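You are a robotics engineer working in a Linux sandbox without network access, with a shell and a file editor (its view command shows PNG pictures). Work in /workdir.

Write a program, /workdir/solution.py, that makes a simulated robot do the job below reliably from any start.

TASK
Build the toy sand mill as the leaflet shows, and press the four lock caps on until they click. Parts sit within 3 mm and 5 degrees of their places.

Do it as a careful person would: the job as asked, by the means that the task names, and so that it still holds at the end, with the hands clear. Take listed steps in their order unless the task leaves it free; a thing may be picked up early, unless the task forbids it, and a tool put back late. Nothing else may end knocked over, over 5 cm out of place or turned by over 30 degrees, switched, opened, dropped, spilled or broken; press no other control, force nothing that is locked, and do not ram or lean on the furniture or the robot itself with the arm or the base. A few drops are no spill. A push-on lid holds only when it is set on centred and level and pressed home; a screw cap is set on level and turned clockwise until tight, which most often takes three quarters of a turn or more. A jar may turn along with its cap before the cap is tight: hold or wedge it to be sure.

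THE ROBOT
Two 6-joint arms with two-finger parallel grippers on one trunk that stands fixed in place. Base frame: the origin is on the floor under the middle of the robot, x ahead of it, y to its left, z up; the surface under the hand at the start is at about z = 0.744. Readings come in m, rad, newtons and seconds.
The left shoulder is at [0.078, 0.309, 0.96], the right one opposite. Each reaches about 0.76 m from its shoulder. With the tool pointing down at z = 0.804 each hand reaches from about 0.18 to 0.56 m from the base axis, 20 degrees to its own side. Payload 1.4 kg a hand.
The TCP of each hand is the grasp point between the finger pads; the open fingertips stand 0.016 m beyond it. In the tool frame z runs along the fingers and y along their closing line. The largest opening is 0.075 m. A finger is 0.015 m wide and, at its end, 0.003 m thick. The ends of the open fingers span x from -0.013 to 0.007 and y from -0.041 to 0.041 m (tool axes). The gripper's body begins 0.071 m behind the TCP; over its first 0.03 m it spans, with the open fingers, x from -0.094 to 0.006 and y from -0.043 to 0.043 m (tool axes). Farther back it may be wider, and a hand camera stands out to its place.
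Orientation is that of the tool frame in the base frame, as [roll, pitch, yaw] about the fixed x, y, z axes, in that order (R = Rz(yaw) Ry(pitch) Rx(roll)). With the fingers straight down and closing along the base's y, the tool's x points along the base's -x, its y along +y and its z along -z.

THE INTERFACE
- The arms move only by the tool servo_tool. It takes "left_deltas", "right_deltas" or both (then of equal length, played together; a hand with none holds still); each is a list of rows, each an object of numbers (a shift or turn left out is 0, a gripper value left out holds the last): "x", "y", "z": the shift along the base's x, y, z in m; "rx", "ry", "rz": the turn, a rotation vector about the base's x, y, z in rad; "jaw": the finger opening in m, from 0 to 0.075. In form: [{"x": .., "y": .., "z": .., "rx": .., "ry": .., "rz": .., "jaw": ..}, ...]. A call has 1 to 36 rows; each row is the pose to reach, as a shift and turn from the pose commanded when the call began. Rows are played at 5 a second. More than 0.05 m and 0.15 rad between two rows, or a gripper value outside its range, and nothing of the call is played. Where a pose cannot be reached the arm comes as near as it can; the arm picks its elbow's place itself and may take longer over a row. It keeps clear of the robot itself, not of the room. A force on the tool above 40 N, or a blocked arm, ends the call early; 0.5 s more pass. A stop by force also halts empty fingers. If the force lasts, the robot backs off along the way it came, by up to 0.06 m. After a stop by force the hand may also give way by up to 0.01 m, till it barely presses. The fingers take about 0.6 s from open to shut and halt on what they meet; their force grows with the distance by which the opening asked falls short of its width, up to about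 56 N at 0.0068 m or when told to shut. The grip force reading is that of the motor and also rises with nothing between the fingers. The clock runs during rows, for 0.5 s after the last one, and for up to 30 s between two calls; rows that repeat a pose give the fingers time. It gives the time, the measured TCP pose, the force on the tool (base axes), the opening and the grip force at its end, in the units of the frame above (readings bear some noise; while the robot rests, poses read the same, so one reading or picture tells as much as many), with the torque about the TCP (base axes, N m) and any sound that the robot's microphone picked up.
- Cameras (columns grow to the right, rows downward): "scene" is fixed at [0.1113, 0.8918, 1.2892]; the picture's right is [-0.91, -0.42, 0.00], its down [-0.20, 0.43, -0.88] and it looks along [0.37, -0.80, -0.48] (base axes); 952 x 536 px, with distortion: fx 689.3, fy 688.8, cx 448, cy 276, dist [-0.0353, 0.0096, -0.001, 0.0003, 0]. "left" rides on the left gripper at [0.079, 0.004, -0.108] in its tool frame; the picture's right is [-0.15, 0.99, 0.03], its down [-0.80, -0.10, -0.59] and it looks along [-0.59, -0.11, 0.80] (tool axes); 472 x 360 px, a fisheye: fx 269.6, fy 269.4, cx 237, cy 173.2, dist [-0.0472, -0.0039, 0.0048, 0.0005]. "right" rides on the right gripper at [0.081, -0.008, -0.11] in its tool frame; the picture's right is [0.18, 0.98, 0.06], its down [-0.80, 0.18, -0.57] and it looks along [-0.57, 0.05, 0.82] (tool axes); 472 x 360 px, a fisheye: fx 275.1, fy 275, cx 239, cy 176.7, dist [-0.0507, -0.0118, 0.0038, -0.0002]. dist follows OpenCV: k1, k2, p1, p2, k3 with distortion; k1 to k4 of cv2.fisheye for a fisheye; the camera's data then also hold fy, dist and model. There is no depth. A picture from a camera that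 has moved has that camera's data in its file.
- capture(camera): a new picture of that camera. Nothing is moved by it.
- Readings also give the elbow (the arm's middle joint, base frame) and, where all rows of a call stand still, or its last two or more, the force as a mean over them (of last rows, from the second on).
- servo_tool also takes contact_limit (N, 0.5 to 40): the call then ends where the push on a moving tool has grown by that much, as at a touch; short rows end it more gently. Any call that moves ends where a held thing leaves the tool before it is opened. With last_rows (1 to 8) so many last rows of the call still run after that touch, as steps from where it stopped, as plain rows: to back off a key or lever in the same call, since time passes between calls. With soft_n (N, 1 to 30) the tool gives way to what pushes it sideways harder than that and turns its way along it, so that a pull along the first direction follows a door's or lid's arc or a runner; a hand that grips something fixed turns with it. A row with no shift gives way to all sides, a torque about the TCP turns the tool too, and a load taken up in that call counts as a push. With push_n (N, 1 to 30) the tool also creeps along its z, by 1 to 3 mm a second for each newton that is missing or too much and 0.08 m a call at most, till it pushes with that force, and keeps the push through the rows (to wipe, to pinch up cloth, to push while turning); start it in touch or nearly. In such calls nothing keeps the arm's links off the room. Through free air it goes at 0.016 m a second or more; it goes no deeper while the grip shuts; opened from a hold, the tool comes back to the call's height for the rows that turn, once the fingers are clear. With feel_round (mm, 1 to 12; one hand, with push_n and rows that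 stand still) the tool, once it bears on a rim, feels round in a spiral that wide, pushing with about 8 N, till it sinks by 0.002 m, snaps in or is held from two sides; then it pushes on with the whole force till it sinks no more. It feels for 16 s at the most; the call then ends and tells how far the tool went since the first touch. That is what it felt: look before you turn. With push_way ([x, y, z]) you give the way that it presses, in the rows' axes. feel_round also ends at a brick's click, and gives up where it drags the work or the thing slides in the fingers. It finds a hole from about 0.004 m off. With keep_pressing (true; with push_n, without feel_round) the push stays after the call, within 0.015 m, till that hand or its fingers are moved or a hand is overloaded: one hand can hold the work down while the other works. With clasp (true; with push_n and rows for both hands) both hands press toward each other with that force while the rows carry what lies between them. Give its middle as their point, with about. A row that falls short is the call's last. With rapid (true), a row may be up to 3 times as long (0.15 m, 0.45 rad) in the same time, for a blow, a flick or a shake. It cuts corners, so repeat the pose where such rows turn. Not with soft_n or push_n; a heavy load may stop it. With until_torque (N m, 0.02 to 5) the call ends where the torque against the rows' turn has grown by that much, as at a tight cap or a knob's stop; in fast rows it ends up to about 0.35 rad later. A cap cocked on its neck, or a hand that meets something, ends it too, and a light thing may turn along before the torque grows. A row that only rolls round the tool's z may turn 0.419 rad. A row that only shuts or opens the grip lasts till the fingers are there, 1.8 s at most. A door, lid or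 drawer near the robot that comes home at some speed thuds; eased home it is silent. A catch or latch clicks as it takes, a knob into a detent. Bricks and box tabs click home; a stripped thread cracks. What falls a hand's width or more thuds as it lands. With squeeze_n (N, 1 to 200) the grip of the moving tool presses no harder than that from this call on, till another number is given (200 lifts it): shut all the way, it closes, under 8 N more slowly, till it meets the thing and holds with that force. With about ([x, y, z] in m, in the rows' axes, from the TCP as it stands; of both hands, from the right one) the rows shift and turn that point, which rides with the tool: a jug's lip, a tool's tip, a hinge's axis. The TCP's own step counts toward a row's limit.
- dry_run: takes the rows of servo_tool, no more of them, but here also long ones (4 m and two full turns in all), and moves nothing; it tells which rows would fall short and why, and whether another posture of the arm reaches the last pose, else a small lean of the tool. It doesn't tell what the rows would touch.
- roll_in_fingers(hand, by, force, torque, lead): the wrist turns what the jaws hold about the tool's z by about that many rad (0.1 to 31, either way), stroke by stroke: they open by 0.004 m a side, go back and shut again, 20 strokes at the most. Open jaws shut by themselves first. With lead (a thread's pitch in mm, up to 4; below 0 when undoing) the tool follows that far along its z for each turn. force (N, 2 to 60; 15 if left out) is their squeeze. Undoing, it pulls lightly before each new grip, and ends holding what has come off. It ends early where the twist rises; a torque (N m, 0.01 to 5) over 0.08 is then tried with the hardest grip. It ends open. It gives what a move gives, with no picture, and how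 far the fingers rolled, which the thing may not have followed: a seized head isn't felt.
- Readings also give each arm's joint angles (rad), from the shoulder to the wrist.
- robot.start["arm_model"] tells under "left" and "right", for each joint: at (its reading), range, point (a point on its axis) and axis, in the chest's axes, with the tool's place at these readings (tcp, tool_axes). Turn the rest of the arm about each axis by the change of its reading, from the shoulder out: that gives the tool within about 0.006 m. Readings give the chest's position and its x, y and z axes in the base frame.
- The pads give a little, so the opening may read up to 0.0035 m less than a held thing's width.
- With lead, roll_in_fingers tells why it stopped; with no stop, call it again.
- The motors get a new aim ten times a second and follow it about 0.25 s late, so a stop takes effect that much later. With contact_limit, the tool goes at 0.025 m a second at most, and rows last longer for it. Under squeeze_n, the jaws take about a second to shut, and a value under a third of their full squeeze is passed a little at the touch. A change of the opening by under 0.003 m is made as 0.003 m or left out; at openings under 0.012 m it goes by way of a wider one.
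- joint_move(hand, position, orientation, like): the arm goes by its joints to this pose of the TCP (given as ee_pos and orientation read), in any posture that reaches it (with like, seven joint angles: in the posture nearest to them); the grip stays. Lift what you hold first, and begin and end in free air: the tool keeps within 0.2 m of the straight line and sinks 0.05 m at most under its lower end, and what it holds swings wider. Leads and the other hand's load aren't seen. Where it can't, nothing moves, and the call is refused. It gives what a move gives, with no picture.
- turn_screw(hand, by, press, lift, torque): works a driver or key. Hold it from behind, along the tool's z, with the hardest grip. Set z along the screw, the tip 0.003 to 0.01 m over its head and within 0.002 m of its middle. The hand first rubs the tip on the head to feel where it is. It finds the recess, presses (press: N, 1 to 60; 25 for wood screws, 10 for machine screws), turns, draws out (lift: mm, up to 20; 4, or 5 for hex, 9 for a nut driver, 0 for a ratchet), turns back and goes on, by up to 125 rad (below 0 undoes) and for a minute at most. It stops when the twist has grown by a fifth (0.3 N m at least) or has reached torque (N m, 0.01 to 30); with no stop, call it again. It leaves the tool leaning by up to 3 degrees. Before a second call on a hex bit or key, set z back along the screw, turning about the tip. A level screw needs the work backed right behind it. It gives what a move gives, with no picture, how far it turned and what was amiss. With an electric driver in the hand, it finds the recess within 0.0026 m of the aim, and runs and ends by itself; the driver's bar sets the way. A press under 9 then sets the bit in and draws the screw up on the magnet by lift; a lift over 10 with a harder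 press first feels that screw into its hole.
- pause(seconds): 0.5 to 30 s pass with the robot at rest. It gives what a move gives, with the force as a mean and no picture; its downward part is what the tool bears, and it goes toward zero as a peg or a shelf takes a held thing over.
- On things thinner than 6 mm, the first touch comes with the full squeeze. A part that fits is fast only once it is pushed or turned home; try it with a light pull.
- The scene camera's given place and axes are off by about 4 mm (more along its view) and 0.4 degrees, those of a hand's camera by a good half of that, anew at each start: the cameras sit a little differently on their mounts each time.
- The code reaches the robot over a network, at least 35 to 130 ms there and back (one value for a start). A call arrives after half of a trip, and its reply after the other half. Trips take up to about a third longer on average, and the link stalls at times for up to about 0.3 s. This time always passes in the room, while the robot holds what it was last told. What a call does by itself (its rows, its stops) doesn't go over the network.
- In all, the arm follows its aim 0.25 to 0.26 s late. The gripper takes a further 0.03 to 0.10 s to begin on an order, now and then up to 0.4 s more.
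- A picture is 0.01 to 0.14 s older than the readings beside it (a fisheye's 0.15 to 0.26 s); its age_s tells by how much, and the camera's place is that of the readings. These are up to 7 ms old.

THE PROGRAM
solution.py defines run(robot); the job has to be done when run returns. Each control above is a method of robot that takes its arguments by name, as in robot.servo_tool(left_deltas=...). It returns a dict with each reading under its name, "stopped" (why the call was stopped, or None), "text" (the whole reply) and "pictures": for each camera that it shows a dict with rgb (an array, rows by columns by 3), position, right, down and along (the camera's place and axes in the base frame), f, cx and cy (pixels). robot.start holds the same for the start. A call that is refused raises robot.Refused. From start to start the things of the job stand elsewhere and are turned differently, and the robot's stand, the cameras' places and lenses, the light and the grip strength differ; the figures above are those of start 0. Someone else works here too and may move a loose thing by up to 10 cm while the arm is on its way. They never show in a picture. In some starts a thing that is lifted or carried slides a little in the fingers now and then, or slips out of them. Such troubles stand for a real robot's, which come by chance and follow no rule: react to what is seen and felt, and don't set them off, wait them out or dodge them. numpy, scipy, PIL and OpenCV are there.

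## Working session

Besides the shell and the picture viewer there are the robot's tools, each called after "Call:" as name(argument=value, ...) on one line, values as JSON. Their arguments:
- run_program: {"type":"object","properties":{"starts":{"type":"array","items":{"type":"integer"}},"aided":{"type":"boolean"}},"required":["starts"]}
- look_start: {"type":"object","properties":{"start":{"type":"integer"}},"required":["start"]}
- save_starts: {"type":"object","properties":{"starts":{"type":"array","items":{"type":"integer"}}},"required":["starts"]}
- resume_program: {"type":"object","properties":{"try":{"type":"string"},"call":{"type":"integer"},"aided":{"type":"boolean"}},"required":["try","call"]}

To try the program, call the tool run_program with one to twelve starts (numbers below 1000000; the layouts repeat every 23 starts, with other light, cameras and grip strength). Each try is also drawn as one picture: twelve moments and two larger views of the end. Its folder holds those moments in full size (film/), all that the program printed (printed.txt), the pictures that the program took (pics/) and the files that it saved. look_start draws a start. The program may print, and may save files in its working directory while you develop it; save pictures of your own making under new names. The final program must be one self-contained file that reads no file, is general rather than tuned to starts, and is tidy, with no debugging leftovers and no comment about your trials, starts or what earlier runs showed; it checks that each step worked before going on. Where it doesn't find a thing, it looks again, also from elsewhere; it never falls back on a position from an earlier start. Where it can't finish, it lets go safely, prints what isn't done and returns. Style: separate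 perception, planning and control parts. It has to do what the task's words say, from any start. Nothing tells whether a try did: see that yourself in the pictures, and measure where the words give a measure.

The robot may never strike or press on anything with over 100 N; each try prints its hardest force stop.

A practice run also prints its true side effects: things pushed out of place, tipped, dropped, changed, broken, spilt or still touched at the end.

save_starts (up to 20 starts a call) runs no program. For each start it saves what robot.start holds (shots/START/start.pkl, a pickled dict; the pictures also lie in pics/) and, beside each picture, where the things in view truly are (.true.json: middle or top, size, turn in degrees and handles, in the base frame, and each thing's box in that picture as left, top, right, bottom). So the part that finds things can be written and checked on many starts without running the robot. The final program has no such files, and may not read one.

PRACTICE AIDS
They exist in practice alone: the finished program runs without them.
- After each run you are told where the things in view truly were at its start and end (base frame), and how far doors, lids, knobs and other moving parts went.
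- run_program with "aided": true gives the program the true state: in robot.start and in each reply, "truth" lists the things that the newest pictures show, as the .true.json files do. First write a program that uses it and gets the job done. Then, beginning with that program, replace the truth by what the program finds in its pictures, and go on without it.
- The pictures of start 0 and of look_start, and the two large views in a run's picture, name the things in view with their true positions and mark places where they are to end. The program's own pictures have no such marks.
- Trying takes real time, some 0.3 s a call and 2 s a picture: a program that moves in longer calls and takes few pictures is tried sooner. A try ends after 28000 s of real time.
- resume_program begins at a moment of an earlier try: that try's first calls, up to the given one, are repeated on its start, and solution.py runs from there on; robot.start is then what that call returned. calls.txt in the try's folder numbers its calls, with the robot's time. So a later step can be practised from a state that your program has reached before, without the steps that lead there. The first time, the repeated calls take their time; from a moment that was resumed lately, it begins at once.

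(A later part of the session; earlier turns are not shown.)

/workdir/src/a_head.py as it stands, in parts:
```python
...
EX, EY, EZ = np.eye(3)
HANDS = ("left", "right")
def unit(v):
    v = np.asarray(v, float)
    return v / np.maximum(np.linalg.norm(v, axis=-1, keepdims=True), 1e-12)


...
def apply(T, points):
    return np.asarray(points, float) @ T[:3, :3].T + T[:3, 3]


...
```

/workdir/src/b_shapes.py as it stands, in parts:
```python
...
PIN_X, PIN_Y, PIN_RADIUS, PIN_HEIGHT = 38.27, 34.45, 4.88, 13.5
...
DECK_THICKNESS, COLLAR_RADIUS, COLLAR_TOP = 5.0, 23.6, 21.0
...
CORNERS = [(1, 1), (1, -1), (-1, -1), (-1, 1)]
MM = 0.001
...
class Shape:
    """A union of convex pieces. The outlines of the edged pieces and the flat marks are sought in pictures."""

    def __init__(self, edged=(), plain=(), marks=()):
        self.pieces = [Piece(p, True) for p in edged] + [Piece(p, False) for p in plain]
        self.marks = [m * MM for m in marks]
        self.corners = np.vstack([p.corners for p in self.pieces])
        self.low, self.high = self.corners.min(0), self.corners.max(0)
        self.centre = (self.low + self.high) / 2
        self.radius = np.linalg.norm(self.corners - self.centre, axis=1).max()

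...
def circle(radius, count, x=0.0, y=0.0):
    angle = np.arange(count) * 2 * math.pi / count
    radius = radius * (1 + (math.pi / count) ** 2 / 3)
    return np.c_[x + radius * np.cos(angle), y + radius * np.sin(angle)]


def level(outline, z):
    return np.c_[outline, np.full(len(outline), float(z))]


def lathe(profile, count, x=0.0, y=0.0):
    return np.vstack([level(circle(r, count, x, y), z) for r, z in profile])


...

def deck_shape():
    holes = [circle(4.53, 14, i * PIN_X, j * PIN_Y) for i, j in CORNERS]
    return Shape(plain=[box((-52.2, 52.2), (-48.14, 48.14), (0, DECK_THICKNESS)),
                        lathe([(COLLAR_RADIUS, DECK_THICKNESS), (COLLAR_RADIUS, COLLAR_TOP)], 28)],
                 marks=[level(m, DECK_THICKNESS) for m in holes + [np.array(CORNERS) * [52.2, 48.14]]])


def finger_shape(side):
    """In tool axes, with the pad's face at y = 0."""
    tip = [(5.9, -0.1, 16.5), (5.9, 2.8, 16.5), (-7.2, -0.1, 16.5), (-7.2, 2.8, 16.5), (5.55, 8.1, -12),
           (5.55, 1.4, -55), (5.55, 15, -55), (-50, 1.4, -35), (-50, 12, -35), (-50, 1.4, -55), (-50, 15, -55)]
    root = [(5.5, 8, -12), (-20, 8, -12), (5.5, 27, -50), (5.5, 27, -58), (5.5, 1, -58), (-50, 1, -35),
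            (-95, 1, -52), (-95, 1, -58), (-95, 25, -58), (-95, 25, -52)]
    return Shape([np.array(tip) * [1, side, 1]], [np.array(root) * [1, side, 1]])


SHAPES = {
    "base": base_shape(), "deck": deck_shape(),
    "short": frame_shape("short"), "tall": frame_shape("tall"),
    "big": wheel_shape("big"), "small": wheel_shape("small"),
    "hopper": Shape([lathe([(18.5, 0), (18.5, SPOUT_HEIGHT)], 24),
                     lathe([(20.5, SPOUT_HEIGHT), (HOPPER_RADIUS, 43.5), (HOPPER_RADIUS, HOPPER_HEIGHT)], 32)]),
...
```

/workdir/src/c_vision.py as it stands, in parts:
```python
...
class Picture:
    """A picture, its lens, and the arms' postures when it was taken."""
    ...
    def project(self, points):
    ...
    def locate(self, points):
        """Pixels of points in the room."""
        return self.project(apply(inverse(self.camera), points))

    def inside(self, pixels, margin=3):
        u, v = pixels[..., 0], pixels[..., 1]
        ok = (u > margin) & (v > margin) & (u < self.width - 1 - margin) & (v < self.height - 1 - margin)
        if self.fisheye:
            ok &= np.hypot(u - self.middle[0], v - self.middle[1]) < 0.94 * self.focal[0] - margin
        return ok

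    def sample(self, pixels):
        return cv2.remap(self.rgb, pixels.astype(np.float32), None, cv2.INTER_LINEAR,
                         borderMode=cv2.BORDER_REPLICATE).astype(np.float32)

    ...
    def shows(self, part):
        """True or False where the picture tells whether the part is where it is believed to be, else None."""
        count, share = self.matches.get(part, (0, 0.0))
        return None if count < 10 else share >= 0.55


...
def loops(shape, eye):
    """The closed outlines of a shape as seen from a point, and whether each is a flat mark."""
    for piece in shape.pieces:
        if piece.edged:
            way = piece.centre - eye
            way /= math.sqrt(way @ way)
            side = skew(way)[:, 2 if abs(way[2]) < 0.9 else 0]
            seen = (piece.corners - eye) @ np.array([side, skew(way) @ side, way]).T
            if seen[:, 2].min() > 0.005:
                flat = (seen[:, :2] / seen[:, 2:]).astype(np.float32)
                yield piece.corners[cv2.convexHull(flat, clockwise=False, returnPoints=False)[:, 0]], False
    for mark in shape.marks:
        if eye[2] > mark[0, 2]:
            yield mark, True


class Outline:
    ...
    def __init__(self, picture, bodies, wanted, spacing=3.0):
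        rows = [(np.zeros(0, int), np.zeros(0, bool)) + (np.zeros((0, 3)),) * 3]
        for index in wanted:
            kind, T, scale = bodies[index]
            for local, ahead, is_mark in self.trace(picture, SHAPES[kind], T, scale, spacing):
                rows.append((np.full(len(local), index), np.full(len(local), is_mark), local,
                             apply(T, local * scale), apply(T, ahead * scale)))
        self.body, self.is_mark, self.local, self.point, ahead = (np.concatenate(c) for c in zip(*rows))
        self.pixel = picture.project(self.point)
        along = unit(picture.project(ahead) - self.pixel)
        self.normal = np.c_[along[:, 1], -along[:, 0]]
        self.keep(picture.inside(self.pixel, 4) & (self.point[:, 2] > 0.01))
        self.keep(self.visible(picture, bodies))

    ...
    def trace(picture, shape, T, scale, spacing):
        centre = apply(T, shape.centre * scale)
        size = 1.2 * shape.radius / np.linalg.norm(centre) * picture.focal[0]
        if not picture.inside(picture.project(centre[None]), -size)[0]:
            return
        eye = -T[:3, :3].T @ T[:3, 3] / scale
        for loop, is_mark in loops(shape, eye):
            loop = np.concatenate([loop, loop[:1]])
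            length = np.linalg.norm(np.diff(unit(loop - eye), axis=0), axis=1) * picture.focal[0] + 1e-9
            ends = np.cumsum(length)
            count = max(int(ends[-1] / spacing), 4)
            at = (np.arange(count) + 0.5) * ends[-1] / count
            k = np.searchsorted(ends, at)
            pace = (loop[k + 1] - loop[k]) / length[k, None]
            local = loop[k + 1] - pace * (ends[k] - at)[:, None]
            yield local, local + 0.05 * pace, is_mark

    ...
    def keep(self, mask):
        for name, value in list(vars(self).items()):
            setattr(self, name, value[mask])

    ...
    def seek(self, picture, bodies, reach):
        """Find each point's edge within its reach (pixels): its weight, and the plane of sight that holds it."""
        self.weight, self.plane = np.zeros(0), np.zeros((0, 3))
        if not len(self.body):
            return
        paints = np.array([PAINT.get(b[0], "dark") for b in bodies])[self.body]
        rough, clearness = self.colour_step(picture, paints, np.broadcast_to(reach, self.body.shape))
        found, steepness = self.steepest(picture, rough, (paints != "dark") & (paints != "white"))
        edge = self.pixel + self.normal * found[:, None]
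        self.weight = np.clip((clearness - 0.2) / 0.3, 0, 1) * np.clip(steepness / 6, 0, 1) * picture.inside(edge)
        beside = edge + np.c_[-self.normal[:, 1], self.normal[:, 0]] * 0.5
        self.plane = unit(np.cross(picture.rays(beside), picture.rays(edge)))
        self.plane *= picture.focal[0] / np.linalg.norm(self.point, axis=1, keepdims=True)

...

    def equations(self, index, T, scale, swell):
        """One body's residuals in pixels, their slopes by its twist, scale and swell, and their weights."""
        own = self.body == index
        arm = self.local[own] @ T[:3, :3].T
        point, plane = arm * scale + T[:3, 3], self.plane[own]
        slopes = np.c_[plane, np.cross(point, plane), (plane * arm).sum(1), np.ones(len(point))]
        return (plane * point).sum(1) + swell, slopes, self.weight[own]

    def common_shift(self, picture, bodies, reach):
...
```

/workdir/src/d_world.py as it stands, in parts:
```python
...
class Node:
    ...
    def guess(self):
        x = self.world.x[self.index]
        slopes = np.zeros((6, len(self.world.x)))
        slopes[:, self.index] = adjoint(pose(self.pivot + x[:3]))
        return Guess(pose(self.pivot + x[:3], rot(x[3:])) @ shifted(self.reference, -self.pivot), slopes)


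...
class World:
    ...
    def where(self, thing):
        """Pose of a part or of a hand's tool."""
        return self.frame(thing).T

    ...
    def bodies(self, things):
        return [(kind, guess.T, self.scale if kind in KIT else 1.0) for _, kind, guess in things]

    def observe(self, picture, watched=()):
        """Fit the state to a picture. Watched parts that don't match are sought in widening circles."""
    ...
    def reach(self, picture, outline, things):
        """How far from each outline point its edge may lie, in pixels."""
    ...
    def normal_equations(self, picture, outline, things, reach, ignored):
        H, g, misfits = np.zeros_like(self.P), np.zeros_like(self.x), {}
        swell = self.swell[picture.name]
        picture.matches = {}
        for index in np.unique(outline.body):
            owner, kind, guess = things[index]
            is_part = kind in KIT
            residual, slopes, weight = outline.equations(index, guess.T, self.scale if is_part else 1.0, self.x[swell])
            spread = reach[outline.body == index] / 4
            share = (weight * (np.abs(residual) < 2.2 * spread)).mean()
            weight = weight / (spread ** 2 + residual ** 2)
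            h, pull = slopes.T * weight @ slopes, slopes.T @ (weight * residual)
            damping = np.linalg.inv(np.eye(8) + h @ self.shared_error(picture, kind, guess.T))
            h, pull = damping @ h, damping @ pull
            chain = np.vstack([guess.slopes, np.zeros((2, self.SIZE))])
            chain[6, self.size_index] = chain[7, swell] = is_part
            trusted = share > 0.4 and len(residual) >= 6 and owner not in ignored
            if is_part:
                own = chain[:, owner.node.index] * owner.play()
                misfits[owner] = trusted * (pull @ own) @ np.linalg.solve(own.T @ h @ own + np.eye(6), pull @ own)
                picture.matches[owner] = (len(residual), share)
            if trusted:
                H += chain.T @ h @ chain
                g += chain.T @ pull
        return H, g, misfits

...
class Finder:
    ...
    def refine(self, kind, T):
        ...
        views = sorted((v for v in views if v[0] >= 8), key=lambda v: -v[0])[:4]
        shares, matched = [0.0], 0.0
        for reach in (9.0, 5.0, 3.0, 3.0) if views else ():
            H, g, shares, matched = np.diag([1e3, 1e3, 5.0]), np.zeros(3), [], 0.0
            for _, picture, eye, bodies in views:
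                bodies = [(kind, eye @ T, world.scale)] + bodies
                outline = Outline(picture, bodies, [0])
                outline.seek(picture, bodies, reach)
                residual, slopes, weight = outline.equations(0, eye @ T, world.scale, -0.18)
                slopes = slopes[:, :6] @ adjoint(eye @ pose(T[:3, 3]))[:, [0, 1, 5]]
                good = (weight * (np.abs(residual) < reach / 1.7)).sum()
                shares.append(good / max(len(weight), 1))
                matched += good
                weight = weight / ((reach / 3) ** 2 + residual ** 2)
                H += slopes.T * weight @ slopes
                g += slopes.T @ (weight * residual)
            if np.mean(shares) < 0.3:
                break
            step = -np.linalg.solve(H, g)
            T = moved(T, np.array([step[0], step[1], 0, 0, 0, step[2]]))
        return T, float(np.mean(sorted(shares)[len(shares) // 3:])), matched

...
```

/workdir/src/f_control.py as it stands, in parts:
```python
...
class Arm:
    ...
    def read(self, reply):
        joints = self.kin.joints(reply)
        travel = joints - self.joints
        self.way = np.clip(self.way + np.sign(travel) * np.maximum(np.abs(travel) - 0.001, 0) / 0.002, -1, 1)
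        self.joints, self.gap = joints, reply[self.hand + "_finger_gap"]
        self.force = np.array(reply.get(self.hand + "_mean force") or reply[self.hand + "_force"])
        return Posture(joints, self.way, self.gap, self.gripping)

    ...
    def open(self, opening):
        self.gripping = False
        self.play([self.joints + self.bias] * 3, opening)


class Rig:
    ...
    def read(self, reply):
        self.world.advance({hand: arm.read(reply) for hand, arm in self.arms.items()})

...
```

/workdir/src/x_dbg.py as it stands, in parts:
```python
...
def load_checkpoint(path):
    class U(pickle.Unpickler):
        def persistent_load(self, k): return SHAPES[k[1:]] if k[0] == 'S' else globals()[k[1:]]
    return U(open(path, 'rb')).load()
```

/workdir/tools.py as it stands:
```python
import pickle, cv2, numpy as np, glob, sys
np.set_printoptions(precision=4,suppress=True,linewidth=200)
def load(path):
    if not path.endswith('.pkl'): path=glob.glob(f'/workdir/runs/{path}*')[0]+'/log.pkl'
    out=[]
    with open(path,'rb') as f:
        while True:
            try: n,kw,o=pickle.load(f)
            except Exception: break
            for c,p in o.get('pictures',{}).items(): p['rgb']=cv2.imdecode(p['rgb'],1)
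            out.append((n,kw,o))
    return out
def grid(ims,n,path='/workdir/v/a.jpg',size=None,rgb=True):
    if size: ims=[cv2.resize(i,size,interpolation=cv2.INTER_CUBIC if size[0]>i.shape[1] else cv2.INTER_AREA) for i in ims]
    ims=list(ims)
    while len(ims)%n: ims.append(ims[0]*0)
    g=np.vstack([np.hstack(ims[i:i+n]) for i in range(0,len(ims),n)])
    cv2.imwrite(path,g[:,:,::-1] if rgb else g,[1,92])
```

```bash
cd /workdir && python3 - <<'E'
s=open('src/b_shapes.py').read()
s=s.replace("self.marks = [m * MM for m in marks]","self.marks = [(loop * MM, wall * MM) for loop, wall in marks]")
s=s.replace('''    """A union of convex pieces. The outlines of the edged pieces and the flat marks are sought in pictures."""''','''    """A union of convex pieces. Pictures are searched for the outlines of the edged pieces and for the marks:
    level loops, each with the depth of the wall below it."""''')
i=s.index("def deck_shape");j=s.index("def finger_shape")
s=s[:i]+'''def deck_shape():
    holes = [(level(circle(4.53, 14, i * PIN_X, j * PIN_Y), DECK_THICKNESS), 0) for i, j in CORNERS]
    edge = level(np.array(CORNERS) * [52.2, 48.14], DECK_THICKNESS)
    return Shape(plain=[np.vstack([edge, edge * [1, 1, 0]]),
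                        lathe([(COLLAR_RADIUS, DECK_THICKNESS), (COLLAR_RADIUS, COLLAR_TOP)], 28)],
                 marks=holes + [(edge, DECK_THICKNESS)])


'''+s[j:]
open('src/b_shapes.py','w').write(s)
s=open('src/c_vision.py').read()
s=s.replace("return None if count < 10 else share >= 0.55","return None if count < 10 else bool(share >= 0.55)")
s=s.replace('''and whether each is a flat mark."""''','''each with its wall's depth if it is a mark, else -1."""''')
s=s.replace("returnPoints=False)[:, 0]], False","returnPoints=False)[:, 0]], -1")
s=s.replace('''    for mark in shape.marks:
        if eye[2] > mark[0, 2]:
            yield mark, True''','''    yield from (mark for mark in shape.marks if eye[2] > mark[0][0, 2])''')
i=s.index("        rows = [(np.zeros(0, int)");j=s.index("        self.keep(picture.inside(self.pixel, 4)")
s=s[:i]+'''        rows = [(np.zeros(0, int), np.zeros(0)) + (np.zeros((0, 3)),) * 4]
        for index in wanted:
            kind, T, scale = bodies[index]
            for local, ahead, wall in self.trace(picture, SHAPES[kind], T, scale, spacing):
                rows.append((np.full(len(local), index), np.full(len(local), wall), local,
                             *(apply(T, p * scale) for p in (local, ahead, local - max(wall, 0) / 2 * EZ))))
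        self.body, wall, self.local, self.point, ahead, below = (np.concatenate(c) for c in zip(*rows))
        self.pixel, self.is_mark = picture.project(self.point), wall >= 0
        along = unit(picture.project(ahead) - self.pixel)
        self.normal = np.c_[along[:, 1], -along[:, 0]]
        # Where a mark's wall shows, the light decides whether its top or its foot makes the edge.
        self.vague = np.maximum(((picture.project(below) - self.pixel) * self.normal).sum(1), 0)
        walled = self.vague > 0
        self.local[walled, 2] -= wall[walled] / 2
        self.point[walled], self.pixel[walled] = below[walled], picture.project(below[walled])
'''+s[j:]
s=s.replace("for loop, is_mark in loops(shape, eye):","for loop, wall in loops(shape, eye):").replace("yield local, local + 0.05 * pace, is_mark","yield local, local + 0.05 * pace, wall")
s=s.replace("np.broadcast_to(reach, self.body.shape))","reach + self.vague)")
s=s.replace('''    def equations(self, index, T, scale, swell):
        """One body's residuals in pixels, their slopes by its twist, scale and swell, and their weights."""''','''    def equations(self, index, T, scale, swell, spread):
        """One body's residuals in pixels, their slopes by its twist, scale and swell, their weights for a robust
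        fit with this spread, and how well each point is matched."""''')
s=s.replace('''        return (plane * point).sum(1) + swell, slopes, self.weight[own]
''','''        residual, vague = (plane * point).sum(1) + swell, self.vague[own]
        weight = self.weight[own] / (spread ** 2 + residual ** 2 + (3 * vague) ** 2)
        return residual, slopes, weight, self.weight[own] * (np.abs(residual) < 2.2 * spread + vague)
''')
open('src/c_vision.py','w').write(s)
s=open('src/d_world.py').read()
s=s.replace('''            residual, slopes, weight = outline.equations(index, guess.T, self.scale if is_part else 1.0, self.x[swell])
            spread = reach[outline.body == index] / 4
            share = (weight * (np.abs(residual) < 2.2 * spread)).mean()
            weight = weight / (spread ** 2 + residual ** 2)
''','''            residual, slopes, weight, matched = outline.equations(index, guess.T, self.scale if is_part else 1.0,
                                                                  self.x[swell], reach[outline.body == index] / 4)
            share = matched.mean()
''')
s=s.replace('''                residual, slopes, weight = outline.equations(0, eye @ T, world.scale, -0.18)
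''','''                residual, slopes, weight, good = outline.equations(0, eye @ T, world.scale, -0.18, reach / 3.6)
''')
s=s.replace('''                good = (weight * (np.abs(residual) < reach / 1.7)).sum()
                shares.append(good / max(len(weight), 1))
                matched += good
                weight = weight / ((reach / 3) ** 2 + residual ** 2)
''','''                shares.append(good.sum() / max(len(good), 1))
                matched += good.sum()
''')
open('src/d_world.py','w').write(s)
E
cat >> lib.py <<'E'
class Replay:
    """Feeds logged replies to a checkpointed builder."""
    def __init__(s,run,call):
        import pickle
        exec(open('/workdir/src/x_dbg.py').read(),globals());globals()['DBG']=sys.stdout
        s.dir=glob.glob(f'/workdir/runs/{run}')[0];s.L=load(s.dir+'/log.pkl');s.b=load_checkpoint(f'{s.dir}/ck/{call}.pkl');s.n=call;s.w=s.b.world
    def next(s):
        while True:
            s.n+=1;n,kw,o=s.L[s.n]
            if n=='capture': return Picture(kw['camera'],o['pictures'][kw['camera']],s.w.postures)
            for h in HANDS:
                if 'jaw' in kw.get(h+'_deltas',[{}])[0]: s.b.arms[h].gripping=kw[h+'_deltas'][0]['jaw']==0
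            s.b.rig.read(o)
    def part(s,kind): return [p for p in s.w.parts if p.kind==kind]
E
cat > t16.py <<'E'
from lib import *
r=Replay('008_start6',192);w=r.w;d=r.part('deck')[0];ims=[]
for k in range(2):
    p=r.next();w.observe(p,[d]);print(p.matches[d])
    for z in (5,21):
        x,y=np.meshgrid(np.arange(-60,60,0.25),np.arange(-60,60,0.25));px=p.locate(apply(w.where(d),level(np.c_[x.ravel(),y.ravel()],z)*MM*w.scale)).reshape(480,480,2)
        im=p.sample(px).astype(np.uint8)
        if z==21:
            for R in (20,24):
                for u in circle(R,30): cv2.circle(im,tuple(int(v) for v in (u*4+240).round()),1,(255,0,0),-1)
        else:
            for m,_ in d.shape.marks:
                for u in m[:,:2]*1000: cv2.circle(im,tuple(int(v) for v in (u*4+240).round()),1,(255,0,0),-1)
        ims.append(im)
grid(ims,4)
E
python3 t16.py
```

```text
(199, np.float64(0.9454377576800314))
(172, np.float64(0.9651162790697675))
```

View /workdir/v/a.jpg

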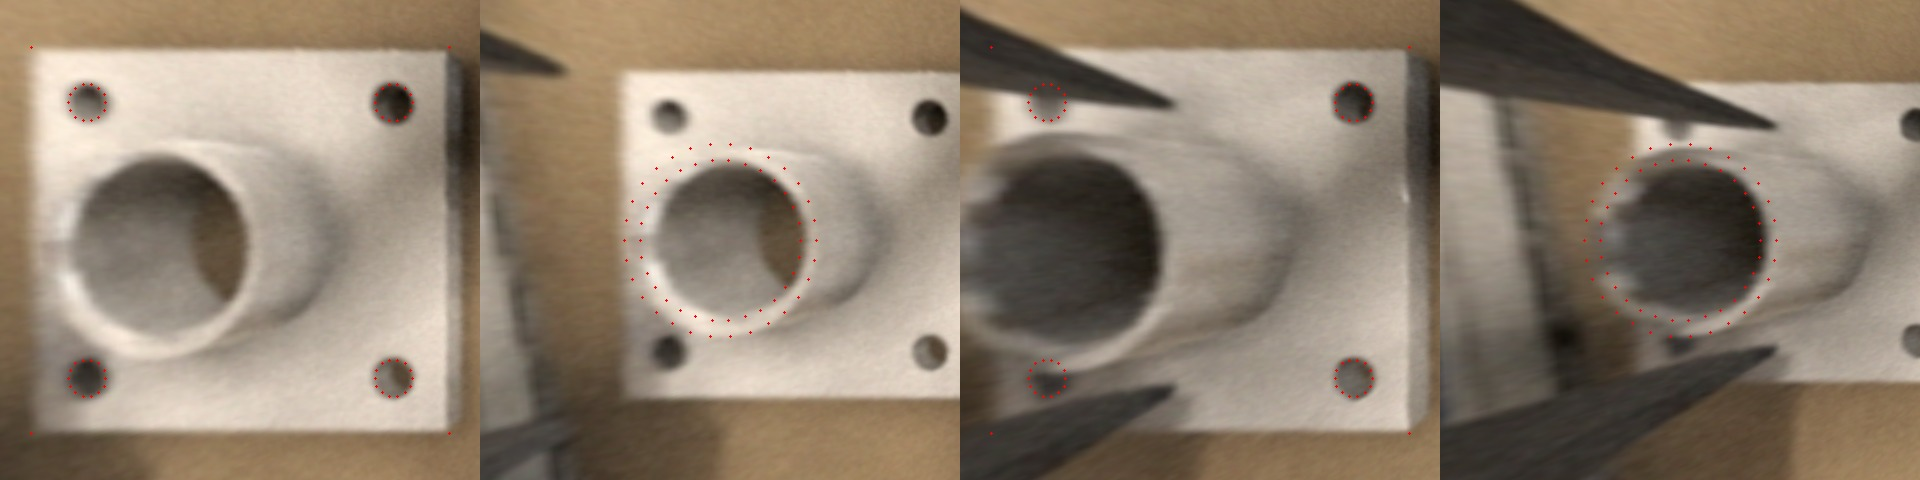

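```bash
cd /workdir && ls && wc -l src/*.py && cat mk.sh && cat src/a_head.py src/b_shapes.py
```

```text
__pycache__
cal.pkl
cal.py
d.sh
dev.py
dims.json
g.py
kin.pkl
layouts.pkl
lib.py
mk.sh
o1
o2
o3
o4
pics
runs
shots
solution.py
src
start0
t1.py
t10.py
t11.py
t12.py
t13.py
t14.py
t15.py
t16.py
t2.py
t3.py
t4.py
t5.py
t6.py
t7.py
t8.py
t9.py
tools.py
v
   156 src/a_head.py
   166 src/b_shapes.py
    97 src/b_shapes_dev.py
   211 src/c_vis_dev.py
   294 src/c_vision.py
   556 src/d_world.py
    19 src/e0.py
    39 src/e1.py
    27 src/e2.py
    51 src/e3.py
   298 src/e_plan.py
   156 src/f_control.py
   120 src/g_task.py
    36 src/x_dbg.py
    26 src/x_log.py
    15 src/x_run.py
  2267 total
#!/bin/bash
# mk.sh dev-tail : builds a dev solution
cat $(ls src/[a-h]_*.py | grep -v dev) src/x_log.py "$@" > solution.py && python3 -m py_compile solution.py
import os; os.environ["OPENBLAS_NUM_THREADS"] = "1"  # dev
import collections
import functools
import itertools
import math

import cv2
import numpy as np
from scipy import ndimage
from scipy.spatial import ConvexHull, cKDTree
from scipy.spatial.transform import Rotation

# ======================================================================================
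# Geometry and arm kinematics
# ======================================================================================

EX, EY, EZ = np.eye(3)
HANDS = ("left", "right")


def unit(v):
    v = np.asarray(v, float)
    return v / np.maximum(np.linalg.norm(v, axis=-1, keepdims=True), 1e-12)


def rot(vector):
    return cv2.Rodrigues(np.asarray(vector, float))[0]


def rotvec(matrix):
    return Rotation.from_matrix(matrix).as_rotvec()


def pose(position=(0, 0, 0), turn=None):
    T = np.eye(4)
    T[:3, 3] = position
    if turn is not None:
        T[:3, :3] = turn
    return T


def inverse(T):
    return pose(-T[:3, :3].T @ T[:3, 3], T[:3, :3].T)


def apply(T, points):
    return np.asarray(points, float) @ T[:3, :3].T + T[:3, 3]


def shifted(T, shift):
    return pose(T[:3, 3] + shift, T[:3, :3])


def difference(A, B):
    """Shift and turn, in the outer frame's axes, that take pose B to pose A."""
    return np.r_[A[:3, 3] - B[:3, 3], rotvec(A[:3, :3] @ B[:3, :3].T)]


def moved(T, step):
    return pose(T[:3, 3] + step[:3], rot(step[3:6]) @ T[:3, :3])


def skew(v):
    return np.array([[0, -v[2], v[1]], [v[2], 0, -v[0]], [-v[1], v[0], 0]])


def adjoint(T):
    """Takes a twist (velocity at the origin, turn) from the pose's frame to the outer frame."""
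    A = np.zeros((6, 6))
    A[:3, :3] = A[3:, 3:] = T[:3, :3]
    A[:3, 3:] = skew(T[:3, 3]) @ T[:3, :3]
    return A


def turning(a, b):
    """The shortest turn that takes direction a to direction b."""
    axis = np.cross(a, b)
    return rot(unit(axis) * math.atan2(np.linalg.norm(axis), np.dot(a, b)))


def read_pose(reply, hand):
    return pose(reply[hand + "_ee_pos"], Rotation.from_euler("xyz", reply[hand + "_orientation"]).as_matrix())


def heading(T):
    return math.atan2(T[1, 0], T[0, 0])


def wrap(angle, period=2 * math.pi):
    return (angle + period / 2) % period - period / 2


class Kinematics:
    """Closed-form model of one arm. Joints: yaw, shoulder, elbow, wrist pitch, wrist swing, roll."""

    OFFSET, UPPER, FORE, FORE_BEND, WRIST = 0.02, 0.264, 0.2523, -0.24, 0.0743
    TCP = np.array([0.044, 0.0, 0.166])
    LOW = np.array([-1.9, -1.0, 0.36, -1.535, -1.535, -2.059])
    HIGH = np.array([1.9, 2.059, 2.9, 1.535, 1.535, 2.059])

    def __init__(self, hand, start):
        self.hand = hand
        axis_point = start["arm_model"][hand]["point"][0]
        self.origin = np.array([axis_point[0], axis_point[1], round(start["chest position"][2], 3)])

    def joints(self, reply):
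        """The joint angles that fit both the joint readings and the finer reading of the tool's pose."""
        q, s = reply[self.hand + "_joint angles"], -1 if self.hand == "left" else 1
        q = np.array([s * q[0], q[1], q[3], q[4], s * (q[5] - math.pi / 2), s * q[6]])
        weights = np.array([12, 12, 12, 2, 2, 2])
        J, error = self.jacobian(q) * weights[:, None], difference(read_pose(reply, self.hand), self.forward(q))
        return q + np.linalg.solve(J.T @ J + np.eye(6), J.T @ (error * weights))

    def chain(self, q):
        """Tool pose, and a point on and the direction of each joint's axis."""
        yaw = rot(EZ * q[0])
        out, side = yaw[:, 0], yaw[:, 1]
        along = lambda angle: out * math.sin(angle) + EZ * math.cos(angle)
        shoulder = self.origin + self.OFFSET * out
        elbow = shoulder + self.UPPER * along(q[1])
        wrist = elbow + self.FORE * along(q[1] + q[2] + self.FORE_BEND)
        pitch = q[1] + q[2] + q[3]
        centre = wrist + self.WRIST * along(pitch)
        pitched = yaw @ rot(EY * pitch)
        tool = pitched @ rot(EX * q[4]) @ rot(EZ * q[5])
        points = np.array([self.origin, shoulder, elbow, wrist, centre, centre])
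        axes = np.array([EZ, side, side, side, pitched[:, 0], tool[:, 2]])
        return pose(centre + tool @ self.TCP, tool), points, axes

    def forward(self, q):
        return self.chain(q)[0]

    def jacobian(self, q, point=(0, 0, 0)):
        """Slopes of the shift of a point on the tool, and of the tool's turn."""
        T, points, axes = self.chain(q)
        return np.vstack([np.cross(axes, apply(T, point) - points).T, axes.T])

    def inverse(self, T):
        """Joint angles for one tool pose or a stack of them. Beyond the arm's length the elbow is straight."""
        R = T[..., :3, :3]
        x, y, z = np.moveaxis(T[..., :3, 3] - R @ self.TCP - self.origin, -1, 0)
        yaw = np.arctan2(y, x)
        cos, sin = np.cos(yaw)[..., None], np.sin(yaw)[..., None]
        out, side = cos * R[..., 0, :] + sin * R[..., 1, :], cos * R[..., 1, :] - sin * R[..., 0, :]
        swing, roll = -np.arcsin(np.clip(side[..., 2], -1, 1)), np.arctan2(side[..., 0], side[..., 1])
        pitch = np.arctan2(out[..., 2], R[..., 2, 2]) % (2 * math.pi)
        r, h = np.hypot(x, y) - self.OFFSET - self.WRIST * np.sin(pitch), z - self.WRIST * np.cos(pitch)
        cos_bend = (r * r + h * h - self.UPPER ** 2 - self.FORE ** 2) / (2 * self.UPPER * self.FORE)
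        bend = np.arccos(np.clip(cos_bend, -1, 1))
        shoulder = np.arctan2(r, h) - np.arctan2(self.FORE * np.sin(bend), self.UPPER + self.FORE * np.cos(bend))
        elbow = bend - self.FORE_BEND
        return np.stack([yaw, shoulder, elbow, pitch - shoulder - elbow, swing, roll], -1)

    def slack(self, q):
        """Distance in rad to the nearest joint limit."""
        return np.minimum(q - self.LOW, self.HIGH - q).min(-1)


# ======================================================================================
# Shapes of the parts and of the robot (mm; the kit's true scale is measured at run time)
# ======================================================================================

PIN_X, PIN_Y, PIN_RADIUS, PIN_HEIGHT = 38.27, 34.45, 4.88, 13.5
PLATE_HEIGHT, POST_RADIUS = 11.3, 9.27
POST_HEIGHT = {"short": 55.6, "tall": 83.7}
BAR_TOP = {"short": 37.0, "tall": 47.5}
PADDLE_RADIUS, DRUM_RADIUS = {"big": 36.1, "small": 26.6}, {"big": 29.55, "small": 20.5}
DRUM_HALF, AXLE_RADIUS = 16.15, 3.9
DECK_THICKNESS, COLLAR_RADIUS, COLLAR_TOP = 5.0, 23.6, 21.0
HOPPER_RADIUS, HOPPER_HEIGHT, SPOUT_HEIGHT, LEDGE_HEIGHT = 35.8, 52.6, 10.2, 45.0
KNOB_RADIUS, KNOB_TOP, CAP_RADIUS, CAP_HEIGHT = 7.8, 22.4, 9.08, 15.2
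TIP_LENGTH, TIP_HALF = 16.5, 6.5
KIT = {"base": 1, "tall": 2, "short": 2, "hopper": 1, "sieve": 1, "big": 1, "small": 1, "deck": 1, "cap": 4}
NAMES = {"base": "mill base", "short": "short side frame", "tall": "tall side frame", "big": "big paddle wheel",
         "small": "small paddle wheel", "deck": "top deck", "cap": "lock cap", "hopper": "sand hopper",
         "sieve": "hopper sieve"}
FRAMES, WHEELS, ROUND = ("short", "tall"), ("big", "small"), ("cap", "hopper", "sieve")
CORNERS = [(1, 1), (1, -1), (-1, -1), (-1, 1)]
MM = 0.001


class Piece:
    """A convex solid, given by its corners."""

    def __init__(self, corners, edged):
        self.corners = np.asarray(corners, float) * MM
        self.centre = (self.corners.min(0) + self.corners.max(0)) / 2
        self.radius = np.linalg.norm(self.corners - self.centre, axis=1).max()
        self.planes = np.unique(ConvexHull(self.corners).equations.round(7), axis=0)
        self.edged = edged

    def distance(self, points):
        return (points @ self.planes[:, :3].T + self.planes[:, 3]).max(1)


class Shape:
    """A union of convex pieces. Pictures are searched for the outlines of the edged pieces and for the marks:
    level loops, each with the depth of the wall below it."""

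    def __init__(self, edged=(), plain=(), marks=()):
        self.pieces = [Piece(p, True) for p in edged] + [Piece(p, False) for p in plain]
        self.marks = [(loop * MM, wall * MM) for loop, wall in marks]
        self.corners = np.vstack([p.corners for p in self.pieces])
        self.low, self.high = self.corners.min(0), self.corners.max(0)
        self.centre = (self.low + self.high) / 2
        self.radius = np.linalg.norm(self.corners - self.centre, axis=1).max()

    def distance(self, points):
        return np.min([piece.distance(points) for piece in self.pieces], axis=0)

    @functools.lru_cache(maxsize=None)
    def spread(self, count, depth):
        """Well spread points that lie at least that deep inside."""
        points = np.random.default_rng(0).uniform(self.low, self.high, (12000, 3))
        points = np.vstack([points, self.corners])
        distance = self.distance(points)
        points = points[distance <= max(-depth, 0.6 * distance.min()) + 1e-6]
        gaps, chosen = np.linalg.norm(points - self.centre, axis=1) + 0.01, []
        for _ in range(count):
            chosen.append(points[gaps.argmax()])
            gaps = np.minimum(gaps, np.linalg.norm(points - chosen[-1], axis=1))
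        return np.array(chosen)

    def skin(self):
        """Points on the surface, about 4 mm apart."""
        points = [self.corners]
        for piece in self.pieces:
            for triangle in piece.corners[ConvexHull(piece.corners).simplices]:
                n = int(np.linalg.norm(triangle - triangle[[1, 2, 0]], axis=1).max() / 0.004) + 1
                points.append(np.array([(i, j, n - i - j) for i in range(n + 1) for j in range(n + 1 - i)]) @ triangle / n)
        points = np.vstack(points)
        points = points[self.distance(points) > -0.0003]
        return points[np.unique((points / 0.004).round(), axis=0, return_index=True)[1]]


def circle(radius, count, x=0.0, y=0.0):
    angle = np.arange(count) * 2 * math.pi / count
    radius = radius * (1 + (math.pi / count) ** 2 / 3)
    return np.c_[x + radius * np.cos(angle), y + radius * np.sin(angle)]


def level(outline, z):
    return np.c_[outline, np.full(len(outline), float(z))]


def lathe(profile, count, x=0.0, y=0.0):
    return np.vstack([level(circle(r, count, x, y), z) for r, z in profile])


def domed(radius, foot, top, fillet):
    return [(radius, foot)] + [(radius - fillet * (1 - math.cos(a)), top - fillet * (1 - math.sin(a)))
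                               for a in np.radians([0, 30, 60, 90])]


def box(x, y, z):
    return np.array(list(itertools.product(x, y, z)), float)


def pin(x, y, foot):
    return lathe(domed(PIN_RADIUS, foot, foot + PIN_HEIGHT, 3.25), 12, x, y)


def base_shape():
    def rim(inset, z):
        angle = np.radians(np.arange(0, 91, 11.25))
        corner = np.c_[61.6 + (29 - inset) * np.cos(angle), 33.9 + (29 - inset) * np.sin(angle)]
        return level(np.vstack([corner * signs for signs in CORNERS]), z)
    plate = np.vstack([rim(1.35, 0), rim(0, 1.2), rim(0, PLATE_HEIGHT - 1.75), rim(1.75, PLATE_HEIGHT)])
    return Shape([plate] + [pin(i * PIN_X, j * PIN_Y, PLATE_HEIGHT) for i, j in CORNERS])


def frame_shape(kind):
    top, bar = POST_HEIGHT[kind], BAR_TOP[kind]
    horn = [(4.65, 0), (4.65, 7.2), (7.2, 11.8), (12.6, 11.8), (18.9, 0)]
    pieces = [box((-31, 31), (-4.75, 4.75), (bar - 14.9, bar))]
    for side in (1, -1):
        pieces += [lathe([(POST_RADIUS, 0), (POST_RADIUS, top - 1.6), (POST_RADIUS - 1.6, top)], 20, side * PIN_X),
                   pin(side * PIN_X, 0, top),
                   np.array([(side * x, y, bar + z) for y in (-4.75, 4.75) for x, z in horn])]
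    return Shape(pieces)


def wheel_shape(kind):
    rollers = [(DRUM_RADIUS[kind], DRUM_HALF, 28), (6.55, 28.25, 14), (AXLE_RADIUS, 44.75, 12)]
    paddle = box((-PADDLE_RADIUS[kind], PADDLE_RADIUS[kind]), (-DRUM_HALF, DRUM_HALF), (-1.4, 1.4))
    return Shape([lathe([(r, -half), (r, half)], count)[:, [0, 2, 1]] for r, half, count in rollers]
                 + [paddle @ rot(EY * math.radians(22.5 + 45 * k)).T for k in range(4)])


def deck_shape():
    holes = [(level(circle(4.53, 14, i * PIN_X, j * PIN_Y), DECK_THICKNESS), 0) for i, j in CORNERS]
    edge = level(np.array(CORNERS) * [52.2, 48.14], DECK_THICKNESS)
    return Shape(plain=[np.vstack([edge, edge * [1, 1, 0]]),
                        lathe([(COLLAR_RADIUS, DECK_THICKNESS), (COLLAR_RADIUS, COLLAR_TOP)], 28)],
                 marks=holes + [(edge, DECK_THICKNESS)])


def finger_shape(side):
    """In tool axes, with the pad's face at y = 0."""
    tip = [(5.9, -0.1, 16.5), (5.9, 2.8, 16.5), (-7.2, -0.1, 16.5), (-7.2, 2.8, 16.5), (5.55, 8.1, -12),
           (5.55, 1.4, -55), (5.55, 15, -55), (-50, 1.4, -35), (-50, 12, -35), (-50, 1.4, -55), (-50, 15, -55)]
    root = [(5.5, 8, -12), (-20, 8, -12), (5.5, 27, -50), (5.5, 27, -58), (5.5, 1, -58), (-50, 1, -35),
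            (-95, 1, -52), (-95, 1, -58), (-95, 25, -58), (-95, 25, -52)]
    return Shape([np.array(tip) * [1, side, 1]], [np.array(root) * [1, side, 1]])


SHAPES = {
    "base": base_shape(), "deck": deck_shape(),
    "short": frame_shape("short"), "tall": frame_shape("tall"),
    "big": wheel_shape("big"), "small": wheel_shape("small"),
    "hopper": Shape([lathe([(18.5, 0), (18.5, SPOUT_HEIGHT)], 24),
                     lathe([(20.5, SPOUT_HEIGHT), (HOPPER_RADIUS, 43.5), (HOPPER_RADIUS, HOPPER_HEIGHT)], 32)]),
    "sieve": Shape([lathe([(32.67, 0), (32.67, 2.3)], 32),
                    lathe([(KNOB_RADIUS, 2.3), (KNOB_RADIUS, KNOB_TOP - 1.5), (KNOB_RADIUS - 1.5, KNOB_TOP)], 16)]),
    "cap": Shape([lathe(domed(CAP_RADIUS, 0, CAP_HEIGHT, 4.0), 20)]),
    "finger+": finger_shape(1), "finger-": finger_shape(-1),
    "palm": Shape(plain=[box((-94, 7), (-46, 46), (-86, -55)), lathe([(32, -86), (32, -200)], 10, -44)]),
    "bracket": Shape(plain=[box((-15, 75), (-12, 12), (-128, -114)), box((70, 100), (-22, 22), (-136, -105))]),
    "link": Shape(plain=[lathe([(45, -30), (45, 290)], 8)]),
    "wrist": Shape(plain=[lathe([(48, -40), (48, 105)], 8)]),
}
```

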